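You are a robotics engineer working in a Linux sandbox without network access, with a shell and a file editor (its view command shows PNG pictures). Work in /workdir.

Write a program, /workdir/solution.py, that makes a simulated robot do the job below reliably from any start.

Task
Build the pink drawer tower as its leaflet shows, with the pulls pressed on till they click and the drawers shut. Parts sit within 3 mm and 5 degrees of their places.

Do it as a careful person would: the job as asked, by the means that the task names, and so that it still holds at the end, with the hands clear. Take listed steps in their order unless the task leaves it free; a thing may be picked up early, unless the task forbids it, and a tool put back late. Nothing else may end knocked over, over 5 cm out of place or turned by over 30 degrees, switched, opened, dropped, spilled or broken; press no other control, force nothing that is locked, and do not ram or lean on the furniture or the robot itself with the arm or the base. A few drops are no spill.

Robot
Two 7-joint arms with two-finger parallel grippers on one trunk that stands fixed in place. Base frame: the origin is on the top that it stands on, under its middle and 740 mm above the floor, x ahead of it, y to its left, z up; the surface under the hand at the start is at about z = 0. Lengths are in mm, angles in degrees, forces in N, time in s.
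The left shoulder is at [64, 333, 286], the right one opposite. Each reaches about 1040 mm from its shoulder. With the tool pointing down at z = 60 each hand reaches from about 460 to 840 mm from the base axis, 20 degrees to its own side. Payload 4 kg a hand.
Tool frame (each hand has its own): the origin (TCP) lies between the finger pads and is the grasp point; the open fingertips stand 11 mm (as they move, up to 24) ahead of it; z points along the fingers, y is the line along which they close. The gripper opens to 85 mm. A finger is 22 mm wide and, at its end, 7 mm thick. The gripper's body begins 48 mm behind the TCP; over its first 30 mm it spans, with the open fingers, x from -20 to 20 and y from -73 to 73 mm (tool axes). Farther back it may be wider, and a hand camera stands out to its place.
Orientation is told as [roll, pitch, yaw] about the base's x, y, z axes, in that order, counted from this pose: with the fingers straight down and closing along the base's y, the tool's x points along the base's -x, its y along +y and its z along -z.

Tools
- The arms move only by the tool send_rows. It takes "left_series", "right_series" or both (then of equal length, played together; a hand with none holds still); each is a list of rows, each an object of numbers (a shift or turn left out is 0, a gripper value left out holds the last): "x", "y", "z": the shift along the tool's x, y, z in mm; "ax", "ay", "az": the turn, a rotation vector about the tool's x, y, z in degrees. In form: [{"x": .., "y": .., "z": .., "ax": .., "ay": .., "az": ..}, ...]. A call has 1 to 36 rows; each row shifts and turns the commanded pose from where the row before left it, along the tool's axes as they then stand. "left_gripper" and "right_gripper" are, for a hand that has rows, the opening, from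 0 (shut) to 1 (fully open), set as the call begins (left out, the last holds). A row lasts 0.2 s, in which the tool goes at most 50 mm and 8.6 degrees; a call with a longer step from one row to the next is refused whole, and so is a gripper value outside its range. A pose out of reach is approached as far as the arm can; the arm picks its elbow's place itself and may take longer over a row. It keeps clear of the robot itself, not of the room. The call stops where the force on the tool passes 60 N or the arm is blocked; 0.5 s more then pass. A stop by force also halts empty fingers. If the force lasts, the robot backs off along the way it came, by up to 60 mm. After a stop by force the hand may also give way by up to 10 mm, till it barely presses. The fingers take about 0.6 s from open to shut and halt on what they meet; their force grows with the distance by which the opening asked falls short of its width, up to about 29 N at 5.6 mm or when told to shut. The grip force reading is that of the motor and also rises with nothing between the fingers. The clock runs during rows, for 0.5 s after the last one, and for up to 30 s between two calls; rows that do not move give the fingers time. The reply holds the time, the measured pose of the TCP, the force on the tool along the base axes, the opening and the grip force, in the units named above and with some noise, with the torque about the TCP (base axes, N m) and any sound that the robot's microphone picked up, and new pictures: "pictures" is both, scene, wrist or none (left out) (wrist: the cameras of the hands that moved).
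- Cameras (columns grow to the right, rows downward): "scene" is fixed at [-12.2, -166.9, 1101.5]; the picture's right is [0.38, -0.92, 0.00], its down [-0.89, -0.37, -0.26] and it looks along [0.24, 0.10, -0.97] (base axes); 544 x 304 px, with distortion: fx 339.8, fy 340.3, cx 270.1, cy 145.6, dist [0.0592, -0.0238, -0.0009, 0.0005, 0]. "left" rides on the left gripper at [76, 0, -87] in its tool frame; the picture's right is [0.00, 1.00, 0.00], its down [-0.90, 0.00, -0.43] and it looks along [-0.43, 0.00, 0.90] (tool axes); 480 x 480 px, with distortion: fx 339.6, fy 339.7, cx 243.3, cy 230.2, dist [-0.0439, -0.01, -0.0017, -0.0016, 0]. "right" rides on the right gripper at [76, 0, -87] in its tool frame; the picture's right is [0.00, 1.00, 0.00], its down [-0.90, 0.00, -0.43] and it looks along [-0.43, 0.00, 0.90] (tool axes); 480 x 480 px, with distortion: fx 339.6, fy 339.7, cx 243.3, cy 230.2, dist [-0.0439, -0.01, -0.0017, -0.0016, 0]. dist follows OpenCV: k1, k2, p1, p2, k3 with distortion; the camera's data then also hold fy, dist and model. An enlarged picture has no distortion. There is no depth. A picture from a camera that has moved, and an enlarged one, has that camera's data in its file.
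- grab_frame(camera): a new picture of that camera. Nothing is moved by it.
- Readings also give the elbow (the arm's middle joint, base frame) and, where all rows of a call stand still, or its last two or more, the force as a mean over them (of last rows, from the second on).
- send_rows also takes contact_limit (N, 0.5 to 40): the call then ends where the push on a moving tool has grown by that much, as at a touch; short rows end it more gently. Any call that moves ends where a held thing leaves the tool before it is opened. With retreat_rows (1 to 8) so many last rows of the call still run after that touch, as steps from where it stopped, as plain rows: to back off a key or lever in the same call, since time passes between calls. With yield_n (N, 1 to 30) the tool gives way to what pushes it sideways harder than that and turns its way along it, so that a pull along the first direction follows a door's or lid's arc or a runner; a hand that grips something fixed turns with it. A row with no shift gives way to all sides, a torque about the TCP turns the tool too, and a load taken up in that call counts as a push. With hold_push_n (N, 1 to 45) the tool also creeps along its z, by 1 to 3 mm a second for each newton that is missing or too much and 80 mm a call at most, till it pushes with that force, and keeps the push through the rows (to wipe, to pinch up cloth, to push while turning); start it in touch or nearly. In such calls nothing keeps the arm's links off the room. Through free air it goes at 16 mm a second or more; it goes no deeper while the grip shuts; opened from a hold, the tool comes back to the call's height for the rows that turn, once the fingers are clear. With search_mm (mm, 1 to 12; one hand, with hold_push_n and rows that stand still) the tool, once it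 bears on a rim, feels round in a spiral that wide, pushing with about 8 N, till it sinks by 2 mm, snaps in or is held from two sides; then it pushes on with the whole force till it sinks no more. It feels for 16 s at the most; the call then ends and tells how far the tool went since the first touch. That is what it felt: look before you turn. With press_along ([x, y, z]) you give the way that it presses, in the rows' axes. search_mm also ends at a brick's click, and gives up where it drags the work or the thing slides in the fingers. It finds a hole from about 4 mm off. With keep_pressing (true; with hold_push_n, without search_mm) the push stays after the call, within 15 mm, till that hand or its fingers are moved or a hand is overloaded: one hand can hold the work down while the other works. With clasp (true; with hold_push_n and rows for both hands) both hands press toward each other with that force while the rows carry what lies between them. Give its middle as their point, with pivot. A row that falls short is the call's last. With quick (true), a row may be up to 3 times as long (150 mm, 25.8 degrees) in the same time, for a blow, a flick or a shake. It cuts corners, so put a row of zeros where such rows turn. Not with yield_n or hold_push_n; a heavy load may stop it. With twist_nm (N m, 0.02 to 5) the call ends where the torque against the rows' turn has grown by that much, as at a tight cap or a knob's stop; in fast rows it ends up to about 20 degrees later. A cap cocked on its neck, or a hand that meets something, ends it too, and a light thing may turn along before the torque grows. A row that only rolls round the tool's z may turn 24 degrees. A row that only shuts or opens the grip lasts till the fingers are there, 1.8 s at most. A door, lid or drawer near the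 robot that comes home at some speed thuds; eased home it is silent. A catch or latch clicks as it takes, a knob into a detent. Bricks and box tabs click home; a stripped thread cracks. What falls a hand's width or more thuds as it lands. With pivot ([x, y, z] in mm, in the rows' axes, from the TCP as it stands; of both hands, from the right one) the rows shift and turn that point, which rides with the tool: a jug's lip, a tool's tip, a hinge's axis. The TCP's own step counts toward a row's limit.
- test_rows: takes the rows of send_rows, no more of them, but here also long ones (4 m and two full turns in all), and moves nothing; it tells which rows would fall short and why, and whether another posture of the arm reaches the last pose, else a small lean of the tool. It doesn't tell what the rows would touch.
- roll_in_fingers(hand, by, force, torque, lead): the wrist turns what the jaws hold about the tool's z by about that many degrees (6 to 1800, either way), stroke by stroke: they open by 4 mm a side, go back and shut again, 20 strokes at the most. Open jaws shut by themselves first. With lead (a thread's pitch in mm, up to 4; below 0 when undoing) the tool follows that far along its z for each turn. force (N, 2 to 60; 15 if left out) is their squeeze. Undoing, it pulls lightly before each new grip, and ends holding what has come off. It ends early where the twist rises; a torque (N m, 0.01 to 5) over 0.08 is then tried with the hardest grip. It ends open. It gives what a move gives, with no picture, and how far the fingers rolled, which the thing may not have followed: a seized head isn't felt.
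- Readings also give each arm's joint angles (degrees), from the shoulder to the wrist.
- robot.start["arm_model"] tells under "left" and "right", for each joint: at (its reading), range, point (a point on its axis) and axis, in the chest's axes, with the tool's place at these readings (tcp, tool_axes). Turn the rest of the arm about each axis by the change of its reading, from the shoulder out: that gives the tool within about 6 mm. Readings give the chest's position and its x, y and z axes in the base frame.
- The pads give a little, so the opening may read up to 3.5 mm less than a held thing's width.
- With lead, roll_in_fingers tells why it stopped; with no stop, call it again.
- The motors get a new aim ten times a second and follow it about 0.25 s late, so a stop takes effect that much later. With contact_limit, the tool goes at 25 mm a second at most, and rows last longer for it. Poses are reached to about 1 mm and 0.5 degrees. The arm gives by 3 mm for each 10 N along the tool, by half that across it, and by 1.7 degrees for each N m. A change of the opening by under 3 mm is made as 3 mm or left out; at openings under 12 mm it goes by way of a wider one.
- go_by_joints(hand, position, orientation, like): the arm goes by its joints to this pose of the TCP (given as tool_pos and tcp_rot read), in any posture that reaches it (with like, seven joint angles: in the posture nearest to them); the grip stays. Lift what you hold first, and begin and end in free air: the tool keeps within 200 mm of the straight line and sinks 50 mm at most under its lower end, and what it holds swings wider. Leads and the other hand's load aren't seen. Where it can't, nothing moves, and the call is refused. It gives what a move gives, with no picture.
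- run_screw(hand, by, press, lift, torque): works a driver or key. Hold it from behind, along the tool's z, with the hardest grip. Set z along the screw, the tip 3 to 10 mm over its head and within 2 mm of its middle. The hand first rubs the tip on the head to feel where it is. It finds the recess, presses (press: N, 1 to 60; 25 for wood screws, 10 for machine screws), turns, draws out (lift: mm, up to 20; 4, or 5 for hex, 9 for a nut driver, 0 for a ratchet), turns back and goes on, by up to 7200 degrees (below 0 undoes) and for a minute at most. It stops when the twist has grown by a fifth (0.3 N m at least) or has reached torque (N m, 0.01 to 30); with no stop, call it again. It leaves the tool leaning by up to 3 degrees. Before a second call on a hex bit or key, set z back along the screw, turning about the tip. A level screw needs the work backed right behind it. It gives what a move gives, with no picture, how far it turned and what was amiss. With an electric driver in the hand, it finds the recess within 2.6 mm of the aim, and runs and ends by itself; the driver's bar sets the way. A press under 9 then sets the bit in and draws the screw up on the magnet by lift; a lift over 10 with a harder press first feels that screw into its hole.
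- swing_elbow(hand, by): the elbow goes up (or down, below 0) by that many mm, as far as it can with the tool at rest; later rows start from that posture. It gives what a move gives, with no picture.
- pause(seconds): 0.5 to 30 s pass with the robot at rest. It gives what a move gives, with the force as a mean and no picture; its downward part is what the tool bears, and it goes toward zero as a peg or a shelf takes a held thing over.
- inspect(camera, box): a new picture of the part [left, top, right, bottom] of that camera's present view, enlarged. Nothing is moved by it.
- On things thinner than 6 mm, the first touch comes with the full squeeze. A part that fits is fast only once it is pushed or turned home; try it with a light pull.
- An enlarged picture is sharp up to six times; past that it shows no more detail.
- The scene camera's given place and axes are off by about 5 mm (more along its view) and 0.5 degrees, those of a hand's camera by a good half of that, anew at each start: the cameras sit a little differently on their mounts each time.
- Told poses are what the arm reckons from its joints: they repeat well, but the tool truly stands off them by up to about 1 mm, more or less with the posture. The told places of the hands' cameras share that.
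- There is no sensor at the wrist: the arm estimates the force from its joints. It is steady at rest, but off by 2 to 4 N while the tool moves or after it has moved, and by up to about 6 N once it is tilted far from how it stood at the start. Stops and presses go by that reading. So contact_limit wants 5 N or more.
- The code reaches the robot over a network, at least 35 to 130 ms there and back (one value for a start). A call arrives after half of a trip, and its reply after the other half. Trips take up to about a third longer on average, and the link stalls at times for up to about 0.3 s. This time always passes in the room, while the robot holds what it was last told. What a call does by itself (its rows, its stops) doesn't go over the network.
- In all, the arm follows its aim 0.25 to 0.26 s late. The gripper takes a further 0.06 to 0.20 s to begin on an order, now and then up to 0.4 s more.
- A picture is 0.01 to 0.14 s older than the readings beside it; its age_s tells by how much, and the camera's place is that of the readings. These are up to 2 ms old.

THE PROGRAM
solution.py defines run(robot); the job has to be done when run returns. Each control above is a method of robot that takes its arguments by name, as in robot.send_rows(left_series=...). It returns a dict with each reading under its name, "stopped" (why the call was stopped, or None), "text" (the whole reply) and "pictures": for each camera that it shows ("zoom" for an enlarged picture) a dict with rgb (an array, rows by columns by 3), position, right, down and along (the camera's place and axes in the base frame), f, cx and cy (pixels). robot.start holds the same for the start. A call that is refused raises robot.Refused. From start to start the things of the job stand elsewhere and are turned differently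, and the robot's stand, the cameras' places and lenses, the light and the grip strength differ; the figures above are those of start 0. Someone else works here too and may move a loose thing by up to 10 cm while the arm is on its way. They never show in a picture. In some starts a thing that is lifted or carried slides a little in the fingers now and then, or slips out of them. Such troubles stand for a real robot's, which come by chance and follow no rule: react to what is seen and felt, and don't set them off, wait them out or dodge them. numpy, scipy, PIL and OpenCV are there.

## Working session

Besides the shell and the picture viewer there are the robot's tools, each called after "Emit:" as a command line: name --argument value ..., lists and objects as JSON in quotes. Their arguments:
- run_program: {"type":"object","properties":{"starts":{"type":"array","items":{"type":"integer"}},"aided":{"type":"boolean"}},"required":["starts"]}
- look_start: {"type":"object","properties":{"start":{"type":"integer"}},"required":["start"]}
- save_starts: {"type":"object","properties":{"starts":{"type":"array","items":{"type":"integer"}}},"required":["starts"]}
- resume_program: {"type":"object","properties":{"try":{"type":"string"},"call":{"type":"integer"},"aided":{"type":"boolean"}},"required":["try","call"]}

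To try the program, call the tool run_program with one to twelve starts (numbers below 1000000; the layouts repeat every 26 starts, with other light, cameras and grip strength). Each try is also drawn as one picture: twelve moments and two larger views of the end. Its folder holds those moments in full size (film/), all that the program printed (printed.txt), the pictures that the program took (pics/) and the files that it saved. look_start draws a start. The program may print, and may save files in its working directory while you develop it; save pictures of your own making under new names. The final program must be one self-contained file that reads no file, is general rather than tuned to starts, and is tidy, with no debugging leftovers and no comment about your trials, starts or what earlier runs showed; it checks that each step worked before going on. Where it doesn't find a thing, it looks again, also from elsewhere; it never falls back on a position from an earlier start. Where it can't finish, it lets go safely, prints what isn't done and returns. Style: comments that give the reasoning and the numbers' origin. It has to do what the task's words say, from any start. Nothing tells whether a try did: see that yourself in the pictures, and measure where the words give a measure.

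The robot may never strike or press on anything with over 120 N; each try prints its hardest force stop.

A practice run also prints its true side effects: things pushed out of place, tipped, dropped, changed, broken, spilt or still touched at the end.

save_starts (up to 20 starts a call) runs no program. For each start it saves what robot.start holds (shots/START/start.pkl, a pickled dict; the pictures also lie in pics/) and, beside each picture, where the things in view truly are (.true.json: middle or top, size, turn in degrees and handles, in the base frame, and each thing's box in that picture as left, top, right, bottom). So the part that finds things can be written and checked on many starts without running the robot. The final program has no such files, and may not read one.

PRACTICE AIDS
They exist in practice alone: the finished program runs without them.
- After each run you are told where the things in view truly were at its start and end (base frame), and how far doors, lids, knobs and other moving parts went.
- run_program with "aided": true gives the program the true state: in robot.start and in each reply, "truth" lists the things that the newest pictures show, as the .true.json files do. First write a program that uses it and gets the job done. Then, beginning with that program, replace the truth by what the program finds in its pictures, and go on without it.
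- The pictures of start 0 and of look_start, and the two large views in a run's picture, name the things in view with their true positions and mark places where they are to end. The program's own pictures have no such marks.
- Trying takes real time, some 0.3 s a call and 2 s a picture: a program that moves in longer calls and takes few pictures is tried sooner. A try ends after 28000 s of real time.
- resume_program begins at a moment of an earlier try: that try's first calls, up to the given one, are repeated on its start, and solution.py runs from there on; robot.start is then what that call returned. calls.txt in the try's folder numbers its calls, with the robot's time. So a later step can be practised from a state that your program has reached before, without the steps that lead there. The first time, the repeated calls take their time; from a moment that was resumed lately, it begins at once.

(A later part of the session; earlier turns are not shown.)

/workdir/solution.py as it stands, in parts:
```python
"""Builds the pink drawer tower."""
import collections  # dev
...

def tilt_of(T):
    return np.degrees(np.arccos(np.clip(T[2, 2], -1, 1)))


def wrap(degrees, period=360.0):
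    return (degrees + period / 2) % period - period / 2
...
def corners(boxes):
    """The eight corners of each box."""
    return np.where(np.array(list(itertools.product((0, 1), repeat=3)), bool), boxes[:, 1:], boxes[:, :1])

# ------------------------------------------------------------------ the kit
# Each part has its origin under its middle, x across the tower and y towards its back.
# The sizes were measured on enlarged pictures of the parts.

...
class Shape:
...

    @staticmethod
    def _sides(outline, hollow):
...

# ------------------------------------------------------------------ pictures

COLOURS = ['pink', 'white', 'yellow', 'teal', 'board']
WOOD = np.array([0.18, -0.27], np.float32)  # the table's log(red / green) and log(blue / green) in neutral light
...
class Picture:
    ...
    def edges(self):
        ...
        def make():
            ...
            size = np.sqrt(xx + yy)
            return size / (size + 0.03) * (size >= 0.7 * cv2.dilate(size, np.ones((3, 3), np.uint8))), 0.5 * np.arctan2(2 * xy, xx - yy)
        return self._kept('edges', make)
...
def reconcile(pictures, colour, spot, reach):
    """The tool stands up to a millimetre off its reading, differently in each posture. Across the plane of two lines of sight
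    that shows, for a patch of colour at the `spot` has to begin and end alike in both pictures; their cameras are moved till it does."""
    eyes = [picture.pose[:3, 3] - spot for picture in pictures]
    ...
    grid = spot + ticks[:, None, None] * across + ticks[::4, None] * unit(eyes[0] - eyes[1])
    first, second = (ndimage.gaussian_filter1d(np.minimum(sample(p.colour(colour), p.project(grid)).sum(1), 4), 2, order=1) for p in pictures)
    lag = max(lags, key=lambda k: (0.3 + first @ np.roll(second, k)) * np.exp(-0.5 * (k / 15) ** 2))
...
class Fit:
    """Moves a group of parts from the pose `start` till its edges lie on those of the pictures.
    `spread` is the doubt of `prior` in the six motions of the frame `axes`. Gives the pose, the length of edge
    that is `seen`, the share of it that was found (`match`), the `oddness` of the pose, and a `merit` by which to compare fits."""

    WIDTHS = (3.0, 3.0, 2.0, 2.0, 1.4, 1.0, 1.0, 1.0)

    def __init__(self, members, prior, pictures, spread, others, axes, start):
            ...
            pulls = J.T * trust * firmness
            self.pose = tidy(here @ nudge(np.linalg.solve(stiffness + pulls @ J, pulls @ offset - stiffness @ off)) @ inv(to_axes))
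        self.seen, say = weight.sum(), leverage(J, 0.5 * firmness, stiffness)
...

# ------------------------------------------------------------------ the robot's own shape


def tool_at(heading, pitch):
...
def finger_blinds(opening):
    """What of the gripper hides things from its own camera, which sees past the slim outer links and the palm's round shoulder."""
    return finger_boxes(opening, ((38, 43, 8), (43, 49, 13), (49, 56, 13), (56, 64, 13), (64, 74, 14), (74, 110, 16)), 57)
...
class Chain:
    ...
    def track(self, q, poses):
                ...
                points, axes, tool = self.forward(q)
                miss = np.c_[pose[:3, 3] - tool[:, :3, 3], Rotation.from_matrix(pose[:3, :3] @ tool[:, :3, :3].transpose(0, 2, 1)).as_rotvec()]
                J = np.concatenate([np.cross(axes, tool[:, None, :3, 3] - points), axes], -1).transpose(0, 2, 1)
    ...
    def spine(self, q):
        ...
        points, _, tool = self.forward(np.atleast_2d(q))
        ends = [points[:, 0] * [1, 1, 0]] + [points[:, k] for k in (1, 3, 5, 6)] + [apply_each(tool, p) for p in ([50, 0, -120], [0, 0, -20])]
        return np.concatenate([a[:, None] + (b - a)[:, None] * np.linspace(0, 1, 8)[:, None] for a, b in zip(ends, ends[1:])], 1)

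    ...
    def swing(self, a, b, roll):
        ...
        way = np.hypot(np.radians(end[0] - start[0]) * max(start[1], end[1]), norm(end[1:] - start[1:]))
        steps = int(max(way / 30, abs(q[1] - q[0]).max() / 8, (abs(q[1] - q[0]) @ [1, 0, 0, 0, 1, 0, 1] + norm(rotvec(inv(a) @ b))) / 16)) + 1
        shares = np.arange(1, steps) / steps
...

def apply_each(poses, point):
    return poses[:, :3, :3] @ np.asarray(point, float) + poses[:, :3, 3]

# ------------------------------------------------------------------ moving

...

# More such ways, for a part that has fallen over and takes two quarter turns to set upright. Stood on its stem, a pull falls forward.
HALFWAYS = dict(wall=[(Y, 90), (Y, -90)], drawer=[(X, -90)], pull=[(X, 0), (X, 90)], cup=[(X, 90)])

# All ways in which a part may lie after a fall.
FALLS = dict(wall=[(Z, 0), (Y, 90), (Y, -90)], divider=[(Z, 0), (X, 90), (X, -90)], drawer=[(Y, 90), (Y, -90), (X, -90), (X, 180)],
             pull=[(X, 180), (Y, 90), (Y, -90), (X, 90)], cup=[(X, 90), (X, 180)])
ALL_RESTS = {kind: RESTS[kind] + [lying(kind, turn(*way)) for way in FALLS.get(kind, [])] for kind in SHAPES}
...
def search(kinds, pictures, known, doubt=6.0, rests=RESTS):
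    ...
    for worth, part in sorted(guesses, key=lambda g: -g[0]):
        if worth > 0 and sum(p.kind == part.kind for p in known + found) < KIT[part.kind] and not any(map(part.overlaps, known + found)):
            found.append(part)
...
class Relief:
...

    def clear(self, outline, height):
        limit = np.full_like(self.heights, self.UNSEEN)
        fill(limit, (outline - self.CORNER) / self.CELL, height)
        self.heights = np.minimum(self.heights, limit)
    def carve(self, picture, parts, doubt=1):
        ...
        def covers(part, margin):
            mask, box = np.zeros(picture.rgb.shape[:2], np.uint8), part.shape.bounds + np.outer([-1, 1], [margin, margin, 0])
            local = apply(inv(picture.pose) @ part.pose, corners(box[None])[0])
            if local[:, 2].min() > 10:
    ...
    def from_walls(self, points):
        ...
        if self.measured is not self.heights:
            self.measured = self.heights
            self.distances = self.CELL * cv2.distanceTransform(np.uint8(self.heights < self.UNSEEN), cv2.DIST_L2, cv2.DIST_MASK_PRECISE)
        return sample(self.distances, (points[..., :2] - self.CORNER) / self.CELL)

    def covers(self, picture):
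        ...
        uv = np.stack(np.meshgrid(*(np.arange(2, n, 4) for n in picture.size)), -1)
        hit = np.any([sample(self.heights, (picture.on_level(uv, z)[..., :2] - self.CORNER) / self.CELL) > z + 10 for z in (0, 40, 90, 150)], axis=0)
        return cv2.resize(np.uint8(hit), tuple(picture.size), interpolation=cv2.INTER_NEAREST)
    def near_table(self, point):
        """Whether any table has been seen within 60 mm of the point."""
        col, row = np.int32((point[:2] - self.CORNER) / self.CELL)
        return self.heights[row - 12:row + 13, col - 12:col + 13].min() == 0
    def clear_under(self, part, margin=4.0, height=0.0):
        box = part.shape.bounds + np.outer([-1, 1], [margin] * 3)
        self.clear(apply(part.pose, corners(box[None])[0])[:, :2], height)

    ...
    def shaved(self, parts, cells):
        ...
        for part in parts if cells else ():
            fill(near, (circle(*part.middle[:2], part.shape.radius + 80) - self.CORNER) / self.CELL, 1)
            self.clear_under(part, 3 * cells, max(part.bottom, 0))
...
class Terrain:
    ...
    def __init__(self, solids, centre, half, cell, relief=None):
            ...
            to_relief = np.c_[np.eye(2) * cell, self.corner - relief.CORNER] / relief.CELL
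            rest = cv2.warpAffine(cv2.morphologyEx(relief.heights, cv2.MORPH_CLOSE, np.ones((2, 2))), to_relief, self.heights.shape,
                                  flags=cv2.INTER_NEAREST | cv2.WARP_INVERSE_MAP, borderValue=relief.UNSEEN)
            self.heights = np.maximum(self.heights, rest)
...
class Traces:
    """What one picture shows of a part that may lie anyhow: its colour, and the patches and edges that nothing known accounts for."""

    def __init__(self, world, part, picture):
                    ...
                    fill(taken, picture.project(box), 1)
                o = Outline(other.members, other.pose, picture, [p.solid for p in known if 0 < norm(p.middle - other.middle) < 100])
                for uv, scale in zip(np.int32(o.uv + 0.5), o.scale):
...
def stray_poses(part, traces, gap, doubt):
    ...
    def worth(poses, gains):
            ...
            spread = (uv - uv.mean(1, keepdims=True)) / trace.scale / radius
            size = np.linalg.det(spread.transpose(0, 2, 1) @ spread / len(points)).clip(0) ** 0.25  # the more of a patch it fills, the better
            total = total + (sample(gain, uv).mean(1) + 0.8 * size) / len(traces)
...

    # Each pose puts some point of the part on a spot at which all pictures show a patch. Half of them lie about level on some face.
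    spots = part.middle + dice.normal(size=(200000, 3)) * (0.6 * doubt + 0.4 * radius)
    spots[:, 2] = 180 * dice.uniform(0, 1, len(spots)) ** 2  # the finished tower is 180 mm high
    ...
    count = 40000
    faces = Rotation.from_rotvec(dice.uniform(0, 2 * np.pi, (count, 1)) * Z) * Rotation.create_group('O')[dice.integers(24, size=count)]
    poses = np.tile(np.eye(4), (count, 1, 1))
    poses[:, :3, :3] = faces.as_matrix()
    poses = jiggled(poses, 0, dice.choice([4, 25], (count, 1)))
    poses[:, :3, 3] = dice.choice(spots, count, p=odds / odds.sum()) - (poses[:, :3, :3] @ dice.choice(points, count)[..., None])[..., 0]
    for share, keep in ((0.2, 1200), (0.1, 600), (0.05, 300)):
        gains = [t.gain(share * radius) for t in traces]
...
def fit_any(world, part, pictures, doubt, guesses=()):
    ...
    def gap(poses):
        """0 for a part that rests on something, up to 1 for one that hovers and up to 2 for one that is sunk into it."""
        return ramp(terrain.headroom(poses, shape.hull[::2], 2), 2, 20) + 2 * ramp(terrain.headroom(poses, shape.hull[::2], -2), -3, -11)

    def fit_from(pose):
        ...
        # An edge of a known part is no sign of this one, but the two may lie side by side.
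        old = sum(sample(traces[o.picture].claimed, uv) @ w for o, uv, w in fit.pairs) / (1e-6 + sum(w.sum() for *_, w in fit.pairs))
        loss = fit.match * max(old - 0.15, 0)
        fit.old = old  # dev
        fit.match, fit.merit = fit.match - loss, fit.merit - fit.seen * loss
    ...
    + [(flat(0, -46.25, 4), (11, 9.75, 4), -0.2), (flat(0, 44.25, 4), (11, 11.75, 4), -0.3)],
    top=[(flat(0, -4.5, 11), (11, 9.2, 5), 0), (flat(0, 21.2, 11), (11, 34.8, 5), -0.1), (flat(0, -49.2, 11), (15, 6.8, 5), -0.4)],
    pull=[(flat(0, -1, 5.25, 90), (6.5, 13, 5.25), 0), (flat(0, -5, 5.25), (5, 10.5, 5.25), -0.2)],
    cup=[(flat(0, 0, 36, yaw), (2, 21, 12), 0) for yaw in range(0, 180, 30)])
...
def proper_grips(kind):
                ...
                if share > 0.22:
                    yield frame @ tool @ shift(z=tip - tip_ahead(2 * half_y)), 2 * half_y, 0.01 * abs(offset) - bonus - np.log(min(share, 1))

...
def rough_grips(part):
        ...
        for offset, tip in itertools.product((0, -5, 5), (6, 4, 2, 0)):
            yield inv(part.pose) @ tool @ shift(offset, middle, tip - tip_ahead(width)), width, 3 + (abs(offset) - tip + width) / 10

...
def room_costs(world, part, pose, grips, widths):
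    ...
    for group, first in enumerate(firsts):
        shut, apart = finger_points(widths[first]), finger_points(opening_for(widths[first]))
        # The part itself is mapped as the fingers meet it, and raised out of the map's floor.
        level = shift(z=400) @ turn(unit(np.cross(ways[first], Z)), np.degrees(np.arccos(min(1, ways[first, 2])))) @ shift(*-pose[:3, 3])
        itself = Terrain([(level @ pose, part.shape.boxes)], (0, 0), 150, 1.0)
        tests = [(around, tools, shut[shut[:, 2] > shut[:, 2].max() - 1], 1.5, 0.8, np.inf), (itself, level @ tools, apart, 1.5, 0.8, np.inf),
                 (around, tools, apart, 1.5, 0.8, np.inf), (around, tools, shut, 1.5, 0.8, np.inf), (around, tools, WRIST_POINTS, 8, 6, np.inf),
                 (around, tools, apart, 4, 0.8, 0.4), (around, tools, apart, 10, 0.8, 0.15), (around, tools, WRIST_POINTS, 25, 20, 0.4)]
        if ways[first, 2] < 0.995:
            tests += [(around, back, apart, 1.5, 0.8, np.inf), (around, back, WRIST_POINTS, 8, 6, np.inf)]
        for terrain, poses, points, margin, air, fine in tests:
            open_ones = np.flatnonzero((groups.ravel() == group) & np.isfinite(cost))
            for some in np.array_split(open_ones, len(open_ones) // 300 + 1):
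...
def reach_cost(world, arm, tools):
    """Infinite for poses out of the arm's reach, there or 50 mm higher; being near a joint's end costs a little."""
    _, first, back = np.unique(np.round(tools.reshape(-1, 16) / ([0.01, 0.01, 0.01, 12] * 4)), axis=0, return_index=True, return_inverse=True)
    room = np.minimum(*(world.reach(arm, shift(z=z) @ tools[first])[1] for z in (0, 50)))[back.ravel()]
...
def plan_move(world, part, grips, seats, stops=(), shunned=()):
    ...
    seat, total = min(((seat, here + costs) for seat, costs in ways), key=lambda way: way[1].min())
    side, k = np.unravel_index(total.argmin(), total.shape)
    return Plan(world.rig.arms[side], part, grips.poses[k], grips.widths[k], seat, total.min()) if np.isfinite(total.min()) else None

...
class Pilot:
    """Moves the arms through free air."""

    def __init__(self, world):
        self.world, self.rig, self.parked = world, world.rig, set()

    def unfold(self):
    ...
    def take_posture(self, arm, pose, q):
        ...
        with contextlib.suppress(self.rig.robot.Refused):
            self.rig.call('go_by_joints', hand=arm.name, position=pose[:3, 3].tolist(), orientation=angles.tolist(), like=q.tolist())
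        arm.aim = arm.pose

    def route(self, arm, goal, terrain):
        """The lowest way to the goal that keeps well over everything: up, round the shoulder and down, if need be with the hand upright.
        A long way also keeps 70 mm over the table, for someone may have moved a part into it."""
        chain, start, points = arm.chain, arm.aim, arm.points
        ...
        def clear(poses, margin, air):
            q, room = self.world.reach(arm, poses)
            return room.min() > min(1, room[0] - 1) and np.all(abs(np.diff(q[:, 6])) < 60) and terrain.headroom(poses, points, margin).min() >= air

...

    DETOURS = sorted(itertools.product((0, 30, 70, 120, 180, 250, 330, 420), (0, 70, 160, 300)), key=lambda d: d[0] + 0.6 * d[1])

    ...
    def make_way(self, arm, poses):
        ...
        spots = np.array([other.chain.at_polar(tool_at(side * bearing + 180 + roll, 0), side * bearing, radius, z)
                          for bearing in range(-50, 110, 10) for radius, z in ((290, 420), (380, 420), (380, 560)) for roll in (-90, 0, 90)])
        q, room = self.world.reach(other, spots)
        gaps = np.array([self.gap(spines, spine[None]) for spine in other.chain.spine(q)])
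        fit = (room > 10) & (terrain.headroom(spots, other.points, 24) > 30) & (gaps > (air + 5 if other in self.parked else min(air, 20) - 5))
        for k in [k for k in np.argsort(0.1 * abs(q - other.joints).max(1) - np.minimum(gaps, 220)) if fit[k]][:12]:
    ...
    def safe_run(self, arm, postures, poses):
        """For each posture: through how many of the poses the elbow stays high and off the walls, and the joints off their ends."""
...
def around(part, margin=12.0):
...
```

```bash
cd /workdir && cp -r src /tmp/src_before_tidy && cat > /tmp/e5.py <<'EOF'
from ed import *
sub('00', '"""Builds the pink drawer tower."""', '''"""Builds the pink drawer tower as its leaflet shows: on the base three storeys, each of two walls, a drawer with its pull
and its divider, and a shelf (the third gets the top instead), and then the cup in the top's well.

The parts' sizes are known, so each is found by fitting its edges to the pictures of the hands' cameras (`Fit`, `Scout`).
A grip is chosen that has room both where the part lies and where it goes; failing that, the part is laid down on the way
and taken anew (`plan_move`). The held part and its seat are measured from one place, the part is lowered till it touches,
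and a last look tells whether it sits (`Watch`, `Hands`). What goes amiss raises a `Setback`; the `Job` then finds again
what has been dropped or moved and goes on from the first step that is still open.
"""''')
cut('10', "def tilt_of(T):", "def wrap(", "")
sub('90', "def log(*a):", "def tilt_of(T):\n    return np.degrees(np.arccos(np.clip(T[2, 2], -1, 1)))\n\ndef log(*a):")
sub('20', "\n# ------------------------------------------------------------------ the kit", "\n\n# ------------------------------------------------------------------ the kit")
sub('30', "\n# ------------------------------------------------------------------ pictures", "\n\n# ------------------------------------------------------------------ pictures")
sub('40', "\n# ------------------------------------------------------------------ the robot's own shape", "\n\n# ------------------------------------------------------------------ the robot's own shape")
sub('30', "            return size / (size + 0.03) * (size >= 0.7 * cv2.dilate(size, np.ones((3, 3), np.uint8))), 0.5 * np.arctan2(2 * xy, xx - yy)",
'''            ridge = size >= 0.7 * cv2.dilate(size, np.ones((3, 3), np.uint8))
            return ridge * size / (size + 0.03), 0.5 * np.arctan2(2 * xy, xx - yy)''')
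sub('30', '''    """The tool stands up to a millimetre off its reading, differently in each posture. Across the plane of two lines of sight
    that shows, for a patch of colour at the `spot` has to begin and end alike in both pictures; their cameras are moved till it does."""''',
'''    """The tool stands up to a millimetre off its reading, differently in each posture. That shows across the plane of two
    lines of sight, where a patch of colour at the `spot` has to begin and end alike in both pictures.
    Their cameras are moved till it does."""''')
sub('30', "    first, second = (ndimage.gaussian_filter1d(np.minimum(sample(p.colour(colour), p.project(grid)).sum(1), 4), 2, order=1) for p in pictures)",
'''    widths = (sample(picture.colour(colour), picture.project(grid)).sum(1) for picture in pictures)
    first, second = (ndimage.gaussian_filter1d(np.minimum(width, 4), 2, order=1) for width in widths)''')
sub('30', '''    `spread` is the doubt of `prior` in the six motions of the frame `axes`. Gives the pose, the length of edge
    that is `seen`, the share of it that was found (`match`), the `oddness` of the pose, and a `merit` by which to compare fits."""

    WIDTHS = (3.0, 3.0, 2.0, 2.0, 1.4, 1.0, 1.0, 1.0)''', '''    `spread` is the doubt of `prior` in the six motions of the frame `axes`. Gives the pose, the length of edge that is `seen`,
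    the share of it that was found (`match`), the `oddness` of the pose, and a `merit` by which to compare fits."""

    WIDTHS = (3.0, 3.0, 2.0, 2.0, 1.4, 1.0, 1.0, 1.0)  # how many pixels from each point its edge is looked for, round by round''')
sub('30', "            self.pose = tidy(here @ nudge(np.linalg.solve(stiffness + pulls @ J, pulls @ offset - stiffness @ off)) @ inv(to_axes))",
'''            step = np.linalg.solve(stiffness + pulls @ J, pulls @ offset - stiffness @ off)
            self.pose = tidy(here @ nudge(step) @ inv(to_axes))''')
sub('40', '''"""What of the gripper hides things from its own camera, which sees past the slim outer links and the palm's round shoulder."""''',
 '''"""What of the gripper hides things from its own camera, which sees past the slim outer links and the round palm."""''')
sub('40', "                miss = np.c_[pose[:3, 3] - tool[:, :3, 3], Rotation.from_matrix(pose[:3, :3] @ tool[:, :3, :3].transpose(0, 2, 1)).as_rotvec()]",
'''                twist = Rotation.from_matrix(pose[:3, :3] @ tool[:, :3, :3].transpose(0, 2, 1)).as_rotvec()
                miss = np.c_[pose[:3, 3] - tool[:, :3, 3], twist]''')
sub('40', "        ends = [points[:, 0] * [1, 1, 0]] + [points[:, k] for k in (1, 3, 5, 6)] + [apply_each(tool, p) for p in ([50, 0, -120], [0, 0, -20])]\n        return np.concatenate([a[:, None] + (b - a)[:, None] * np.linspace(0, 1, 8)[:, None] for a, b in zip(ends, ends[1:])], 1)",
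'''        hand = [tool[:, :3, :3] @ point + tool[:, :3, 3] for point in ([50, 0, -120], [0, 0, -20])]
        ends = [points[:, 0] * [1, 1, 0]] + [points[:, k] for k in (1, 3, 5, 6)] + hand
        return np.concatenate([np.linspace(a, b, 8, axis=1) for a, b in zip(ends, ends[1:])], 1)''')
cut('40', "def apply_each(", "# ------------------------------------------------------------------ moving", "")
sub('40', "        steps = int(max(way / 30, abs(q[1] - q[0]).max() / 8, (abs(q[1] - q[0]) @ [1, 0, 0, 0, 1, 0, 1] + norm(rotvec(inv(a) @ b))) / 16)) + 1",
'''        turns = abs(q[1] - q[0])
        steps = int(max(way / 30, turns.max() / 8, (turns @ [1, 0, 0, 0, 1, 0, 1] + norm(rotvec(inv(a) @ b))) / 16)) + 1''')
sub('45', "# More such ways, for a part that has fallen over and takes two quarter turns to set upright. Stood on its stem, a pull falls forward.",
 "# More such ways, for a part that has fallen over and takes two quarter turns to set upright.\n# Stood on its stem, a pull falls forward.")
sub('45', '''FALLS = dict(wall=[(Z, 0), (Y, 90), (Y, -90)], divider=[(Z, 0), (X, 90), (X, -90)], drawer=[(Y, 90), (Y, -90), (X, -90), (X, 180)],
             pull=[(X, 180), (Y, 90), (Y, -90), (X, 90)], cup=[(X, 90), (X, 180)])''', '''FALLS = dict(wall=[(Z, 0), (Y, 90), (Y, -90)], divider=[(Z, 0), (X, 90), (X, -90)], cup=[(X, 90), (X, 180)],
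             drawer=[(Y, 90), (Y, -90), (X, -90), (X, 180)], pull=[(X, 180), (Y, 90), (Y, -90), (X, 90)])''')
sub('45', "        if worth > 0 and sum(p.kind == part.kind for p in known + found) < KIT[part.kind] and not any(map(part.overlaps, known + found)):",
'''        wanted = sum(p.kind == part.kind for p in known + found) < KIT[part.kind]
        if worth > 0 and wanted and not any(map(part.overlaps, known + found)):''')
sub('50', "            self.measured = self.heights\n            self.distances = self.CELL * cv2.distanceTransform(np.uint8(self.heights < self.UNSEEN), cv2.DIST_L2, cv2.DIST_MASK_PRECISE)",
 "            self.measured, seen = self.heights, np.uint8(self.heights < self.UNSEEN)\n            self.distances = self.CELL * cv2.distanceTransform(seen, cv2.DIST_L2, cv2.DIST_MASK_PRECISE)")
sub('50', "        return sample(self.distances, (points[..., :2] - self.CORNER) / self.CELL)", "        return sample(self.distances, self.cells(points))")
sub('50', "        hit = np.any([sample(self.heights, (picture.on_level(uv, z)[..., :2] - self.CORNER) / self.CELL) > z + 10 for z in (0, 40, 90, 150)], axis=0)",
 "        hit = np.any([sample(self.heights, self.cells(picture.on_level(uv, z))) > z + 10 for z in (0, 40, 90, 150)], axis=0)")
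sub('50', "np.int32((point[:2] - self.CORNER) / self.CELL)", "np.int32(self.cells(point))")
sub('50', "fill(limit, (outline - self.CORNER) / self.CELL, height)", "fill(limit, self.cells(outline), height)")
sub('50', "fill(near, (circle(*part.middle[:2], part.shape.radius + 80) - self.CORNER) / self.CELL, 1)", "fill(near, self.cells(circle(*part.middle[:2], part.shape.radius + 80)), 1)")
sub('50', "    def clear(self, outline, height):", "    def cells(self, points):\n        return (points[..., :2] - self.CORNER) / self.CELL\n\n    def clear(self, outline, height):")
sub('50', '''            rest = cv2.warpAffine(cv2.morphologyEx(relief.heights, cv2.MORPH_CLOSE, np.ones((2, 2))), to_relief, self.heights.shape,
                                  flags=cv2.INTER_NEAREST | cv2.WARP_INVERSE_MAP, borderValue=relief.UNSEEN)''',
'''            rest = cv2.morphologyEx(relief.heights, cv2.MORPH_CLOSE, np.ones((2, 2)))
            rest = cv2.warpAffine(rest, to_relief, self.heights.shape, flags=cv2.INTER_NEAREST | cv2.WARP_INVERSE_MAP,
                                  borderValue=relief.UNSEEN)''')
sub('52', '''"""What one picture shows of a part that may lie anyhow: its colour, and the patches and edges that nothing known accounts for."""''',
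 '''"""What one picture shows of a part that may lie anyhow: its colour, and patches and edges that belong to nothing known."""''')
sub('52', "                o = Outline(other.members, other.pose, picture, [p.solid for p in known if 0 < norm(p.middle - other.middle) < 100])",
'''                neighbours = [p.solid for p in known if 0 < norm(p.middle - other.middle) < 100]
                o = Outline(other.members, other.pose, picture, neighbours)''')
sub('52', "            size = np.linalg.det(spread.transpose(0, 2, 1) @ spread / len(points)).clip(0) ** 0.25  # the more of a patch it fills, the better",
 "            # The more of a patch it fills, the better.\n            size = np.linalg.det(spread.transpose(0, 2, 1) @ spread / len(points)).clip(0) ** 0.25")
sub('52', "    # Each pose puts some point of the part on a spot at which all pictures show a patch. Half of them lie about level on some face.",
 "    # Each pose puts some point of the part on a spot at which all pictures show a patch.\n    # Half of them lie about level on one of their six faces.")
sub('52', "    faces = Rotation.from_rotvec(dice.uniform(0, 2 * np.pi, (count, 1)) * Z) * Rotation.create_group('O')[dice.integers(24, size=count)]\n    poses = np.tile(np.eye(4), (count, 1, 1))\n    poses[:, :3, :3] = faces.as_matrix()",
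'''    yaws = Rotation.from_rotvec(dice.uniform(0, 2 * np.pi, (count, 1)) * Z)
    poses = np.tile(np.eye(4), (count, 1, 1))
    poses[:, :3, :3] = (yaws * Rotation.create_group('O')[dice.integers(24, size=count)]).as_matrix()''')
sub('52', "    poses[:, :3, 3] = dice.choice(spots, count, p=odds / odds.sum()) - (poses[:, :3, :3] @ dice.choice(points, count)[..., None])[..., 0]",
'''    poses[:, :3, 3] = dice.choice(spots, count, p=odds / odds.sum())
    poses[:, :3, 3] -= (poses[:, :3, :3] @ dice.choice(points, count)[..., None])[..., 0]''')
sub('52', "        return ramp(terrain.headroom(poses, shape.hull[::2], 2), 2, 20) + 2 * ramp(terrain.headroom(poses, shape.hull[::2], -2), -3, -11)",
'''        over, under = (terrain.headroom(poses, shape.hull[::2], margin) for margin in (2, -2))
        return ramp(over, 2, 20) + 2 * ramp(under, -3, -11)''')
sub('52', '''        old = sum(sample(traces[o.picture].claimed, uv) @ w for o, uv, w in fit.pairs) / (1e-6 + sum(w.sum() for *_, w in fit.pairs))
        loss = fit.match * max(old - 0.15, 0)
        fit.old = old  # dev''', '''        claimed = sum(sample(traces[o.picture].claimed, uv) @ w for o, uv, w in fit.pairs)
        loss = fit.match * max(claimed / (1e-6 + sum(w.sum() for *_, w in fit.pairs)) - 0.15, 0)
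        fit.old = loss  # dev''')
sub('55', "    top=[(flat(0, -4.5, 11), (11, 9.2, 5), 0), (flat(0, 21.2, 11), (11, 34.8, 5), -0.1), (flat(0, -49.2, 11), (15, 6.8, 5), -0.4)],",
 "    top=[(flat(0, -4.5, 11), (11, 9.2, 5), 0), (flat(0, 21.2, 11), (11, 34.8, 5), -0.1),\n         (flat(0, -49.2, 11), (15, 6.8, 5), -0.4)],")
sub('55', "                    yield frame @ tool @ shift(z=tip - tip_ahead(2 * half_y)), 2 * half_y, 0.01 * abs(offset) - bonus - np.log(min(share, 1))",
'''                    cost = 0.01 * abs(offset) - bonus - np.log(min(share, 1))
                    yield frame @ tool @ shift(z=tip - tip_ahead(2 * half_y)), 2 * half_y, cost''')
sub('55', "            yield inv(part.pose) @ tool @ shift(offset, middle, tip - tip_ahead(width)), width, 3 + (abs(offset) - tip + width) / 10",
'''            cost = 3 + (abs(offset) - tip + width) / 10
            yield inv(part.pose) @ tool @ shift(offset, middle, tip - tip_ahead(width)), width, cost''')
cut('55', "        shut, apart = finger_points(widths[first])", "        if ways[first, 2] < 0.995:", '''        shut, apart = finger_points(widths[first]), finger_points(opening_for(widths[first]))
        tips = shut[shut[:, 2] > shut[:, 2].max() - 1]
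        # The part itself is mapped as the fingers meet it, and raised out of the map's floor.
        slope = np.degrees(np.arccos(min(1, ways[first, 2])))
        level = shift(z=400) @ turn(unit(np.cross(ways[first], Z)), slope) @ shift(*-pose[:3, 3])
        itself = Terrain([(level @ pose, part.shape.boxes)], (0, 0), 150, 1.0)
        tests = [(around, tools, tips, 1.5, 0.8, np.inf), (itself, level @ tools, apart, 1.5, 0.8, np.inf),
                 (around, tools, apart, 1.5, 0.8, np.inf), (around, tools, shut, 1.5, 0.8, np.inf),
                 (around, tools, WRIST_POINTS, 8, 6, np.inf), (around, tools, WRIST_POINTS, 25, 20, 0.4),
                 (around, tools, apart, 4, 0.8, 0.4), (around, tools, apart, 10, 0.8, 0.15)]
''')
sub('55', "    _, first, back = np.unique(np.round(tools.reshape(-1, 16) / ([0.01, 0.01, 0.01, 12] * 4)), axis=0, return_index=True, return_inverse=True)",
'''    rounded = np.round(tools.reshape(-1, 16) / ([0.01, 0.01, 0.01, 12] * 4))  # poses within 12 mm are worked out only once
    _, first, back = np.unique(rounded, axis=0, return_index=True, return_inverse=True)''')
sub('55', "    side, k = np.unravel_index(total.argmin(), total.shape)\n    return Plan(world.rig.arms[side], part, grips.poses[k], grips.widths[k], seat, total.min()) if np.isfinite(total.min()) else None",
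'''    if np.isinf(total).all():
        return None
    side, k = np.unravel_index(total.argmin(), total.shape)
    return Plan(world.rig.arms[side], part, grips.poses[k], grips.widths[k], seat, total.min())''')
sub('60', "            self.rig.call('go_by_joints', hand=arm.name, position=pose[:3, 3].tolist(), orientation=angles.tolist(), like=q.tolist())",
 "            self.rig.call('go_by_joints', hand=arm.name, position=pose[:3, 3].tolist(), orientation=angles.tolist(),\n                          like=q.tolist())")
sub('60', '''        """The lowest way to the goal that keeps well over everything: up, round the shoulder and down, if need be with the hand upright.
        A long way also keeps 70 mm over the table, for someone may have moved a part into it."""''',
'''        """The lowest way to the goal that keeps well over everything: up, round the shoulder and down, if need be with
        the hand upright. A long way also keeps 70 mm over the table, for someone may have moved a part into it."""''')
sub('60', "            return room.min() > min(1, room[0] - 1) and np.all(abs(np.diff(q[:, 6])) < 60) and terrain.headroom(poses, points, margin).min() >= air",
'''            reached = room.min() > min(1, room[0] - 1) and np.all(abs(np.diff(q[:, 6])) < 60)
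            return reached and terrain.headroom(poses, points, margin).min() >= air''')
cut('60', "    DETOURS = sorted(", "    @staticmethod", "")
sub('60', '''    """Moves the arms through free air."""
''', '''    """Moves the arms through free air."""

    # By how much a way may rise, and be drawn towards the middle of the arm's reach; the shorter detours come first.
    DETOURS = sorted(itertools.product((0, 30, 70, 120, 180, 250, 330, 420), (0, 70, 160, 300)), key=lambda d: d[0] + 0.6 * d[1])
''')
sub('60', "                          for bearing in range(-50, 110, 10) for radius, z in ((290, 420), (380, 420), (380, 560)) for roll in (-90, 0, 90)])",
 "                          for bearing in range(-50, 110, 10) for radius, z in ((290, 420), (380, 420), (380, 560))\n                          for roll in (-90, 0, 90)])")
sub('60', "        fit = (room > 10) & (terrain.headroom(spots, other.points, 24) > 30) & (gaps > (air + 5 if other in self.parked else min(air, 20) - 5))",
'''        better = gaps > (air + 5 if other in self.parked else min(air, 20) - 5)
        fit = better & (room > 10) & (terrain.headroom(spots, other.points, 24) > 30)''')
sub('60', '''"""For each posture: through how many of the poses the elbow stays high and off the walls, and the joints off their ends."""''',
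 '''"""For each posture: through how many poses the elbow stays high and off the walls, and the joints off their ends."""''')
sub('65', "                    looker = self.pilot.view([arm], node, self.HEIGHT) or self.pilot.view([self.rig.other(arm)], node, self.HEIGHT)",
'''                    looker = self.pilot.view([arm], node, self.HEIGHT)
                    looker = looker or self.pilot.view([self.rig.other(arm)], node, self.HEIGHT)''')
sub('65', "        world.parts += [rack for rack in racks if not any(norm(rack.middle - p.middle) < 4 for p in world.parts if p.kind == 'rack')]",
'''        noted = [p.middle for p in world.parts if p.kind == 'rack']
        world.parts += [rack for rack in racks if all(norm(rack.middle - middle) >= 4 for middle in noted)]''')
sub('65', '''            trials = [[fit_resting(p, [picture], reach=12, play=(6, 0.5), count=2) for picture in pictures] for p in turnings(plate)[::2]]
            fits = [f for f in max(trials, key=lambda t: sum(map(merit, t))) if f.match > 0.45]
            log('calibrate', arm.name, plate.kind, [round(sum(map(merit, t))) for t in trials],''', '''            ways = [[fit_resting(p, [picture], reach=12, play=(6, 0.5), count=2) for picture in pictures]
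                    for p in turnings(plate)[::2]]
            fits = [f for f in max(ways, key=lambda way: sum(map(merit, way))) if f.match > 0.45]
            log('calibrate', arm.name, plate.kind, [round(sum(map(merit, t))) for t in ways],''')
sub('66', "            part = min((p for p in missed if p.lost and p.kind == found.kind), key=lambda p: norm(p.middle - found.middle), default=None)",
'''            alike = [p for p in missed if p.lost and p.kind == found.kind]
            part = min(alike, key=lambda p: norm(p.middle - found.middle), default=None)''')
sub('66', '''        fit = best_fit(members_of(riders, drawer.pose), centred, pictures, (0.5, 5, 0.2, 0.1, 0.1, 0.4), self.world.solids(riders),
                       centred, {1: (10, 1)})''', '''        fit = best_fit(members_of(riders, drawer.pose), centred, pictures, (0.5, 5, 0.2, 0.1, 0.1, 0.4),
                       self.world.solids(riders), centred, {1: (10, 1)})''')
sub('66', "            self.measure_drawer(host, pictures + [look_at(arm, seat.goal[:3, 3] + corners(np.array([[[-25, -25, 0], [25, 25, 20]]]))[0])])",
'''            near = seat.goal[:3, 3] + corners(np.array([[-25, -25, 0], [25, 25, 20]]))
            self.measure_drawer(host, pictures + [look_at(arm, near)])''')
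sub('66', '''        fit = best_fit(members_of(group, host.pose), host.pose, [arm.snap()], (2, 2, 0.5, 0.1, 0.1, 0.5), self.world.solids(group),
                       seat.goal''', '''        fit = best_fit(members_of(group, host.pose), host.pose, [arm.snap()], (2, 2, 0.5, 0.1, 0.1, 0.5),
                       self.world.solids(group), seat.goal''')
# corners for one box or many
sub('10', '''    """The eight corners of each box."""
    return np.where(np.array(list(itertools.product((0, 1), repeat=3)), bool), boxes[:, 1:], boxes[:, :1])''',
'''    """The eight corners of a box, or of each of many."""
    return np.where(np.array(list(itertools.product((0, 1), repeat=3)), bool), boxes[..., 1:, :], boxes[..., :1, :])''')
sub('50', "apply(inv(picture.pose) @ part.pose, corners(box[None])[0])", "apply(inv(picture.pose) @ part.pose, corners(box))")
sub('50', "apply(part.pose, corners(box[None])[0])[:, :2]", "apply(part.pose, corners(box))")
sub('65', "corners((part.shape.bounds + np.outer([-1, 1], [margin, margin, 0]))[None])[0])", "corners(part.shape.bounds + np.outer([-1, 1], [margin, margin, 0])))")
sub('66', "corners(part.shape.bounds[None] + [[-10], [10]])[0])", "corners(part.shape.bounds + [[-10], [10]]))")
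sub('70', '''        choices = [(cost + norm(rotvec(inv(arm.aim) @ tool)) / 400 + (arm in self.pilot.parked), arm, tool)
                   for arm in self.rig.arms for cost, tool in zip(reach_cost(self.world, arm, tools)[fit], tools[fit]) if cost < np.inf]''',
'''        choices = [(cost + norm(rotvec(inv(arm.aim) @ tool)) / 400 + (arm in self.pilot.parked), arm, tool)
                   for arm in self.rig.arms for cost, tool in zip(reach_cost(self.world, arm, tools)[fit], tools[fit])
                   if cost < np.inf]''')
sub('80', "        rests = STOPS[kind] + [lying(kind, turn(*way)) for way in HALFWAYS.get(kind, [])] + [as_it_lies(part)] * part.lies(ALL_RESTS)",
'''        rests = STOPS[kind] + [lying(kind, turn(*way)) for way in HALFWAYS.get(kind, [])]
        if part.lies(ALL_RESTS):
            rests.append(as_it_lies(part))''')
cut('80', '''        """A plan for one of the loose parts of a kind.''', "        for cells, group in", '''        """A plan for one of the loose parts of a kind. One that has fallen may lie in the way, or against the tower,
        so it goes first; those before the tower's front go next, to make room there."""
        world, base = self.world, self.world.tower[0]

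        def at_tower(part):
            return np.all(abs(apply(inv(base.pose) @ part.pose, part.shape.hull)[:, :2]) < (56, 80), axis=1).any()

        parts = sorted((p for p in world.loose if p.kind == kind), key=lambda p: norm(p.middle - apply(base.pose, [0, -70, 0])))
        urgent = [p for p in parts if not p.lies(RESTS) or at_tower(p)]
''')
sub('80', "                if costs[k] < 5 and terrain.headroom(tools[k], WRIST_POINTS, 8) > 6 and terrain.headroom(tools[k], finger_points(arm.width), 4) > -4:",
'''                wrist, fingers = terrain.headroom(tools[k], WRIST_POINTS, 8), terrain.headroom(tools[k], finger_points(arm.width), 4)
                if costs[k] < 5 and wrist > 6 and fingers > -4:''')
sub('80', "                wrist, fingers = terrain.headroom(tools[k], WRIST_POINTS, 8), terrain.headroom(tools[k], finger_points(arm.width), 4)\n", "                wrist = terrain.headroom(tools[k], WRIST_POINTS, 8)\n                fingers = terrain.headroom(tools[k], finger_points(arm.width), 4)\n")
sub('80', '''"""Builds in the part of the first step that is open. A part that is still in the hand gets up to three goes at its seat."""''',
 '''"""Builds in the part of the first step that is open. One that is still in the hand gets up to three goes at its seat."""''')
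EOF
cp solution.py /tmp/old_solution.py; PYTHONPATH=/workdir python3 /tmp/e5.py && ./build.sh && grep -n '.\{131,\}' src/[0-8]*.py | grep -v '# dev$' | cut -c1-200; grep -n "apply_each\|\[None\])\[0\]" src/*.py; python3 - <<'EOF'
import sys; sys.path.insert(0, '/tmp')
import numpy as np, old_solution as O
from dev import *
import dev
job = state('029_start173', 16); a = job.rig.arms[0]
dev.S = O; jo = state('029_start173', 16); b = jo.rig.arms[0]
print(np.allclose(a.chain.spine(a.joints), b.chain.spine(b.joints)), np.allclose(job.world.terrain().heights, jo.world.terrain().heights))
for k in ('drawer', 'pull', 'divider', 'cup'):
    st = S.STEPS.index(k, 14)
    if k == 'drawer': continue
    p, q = job.choose(k, job.seats(st), []), jo.choose(k, jo.seats(st), [])
    print(k, p.cost, q.cost, np.allclose(p.grip, q.grip))
EOF
timeout 300 python3 t30.py a 029_start173:135,153
```

```text
True True
pull 5.767758395934691 5.767758395934691 True
divider 0.02631953937648215 0.02631953937648215 True
cup 0.24123480982738535 0.24123480982738535 True
173 135 see_pull True 0.7 [0.02 0.47 0.88 6.99] 7
173 153 see_pull True 0.59 [-0.28 -0.78  0.56  9.57] 6
```

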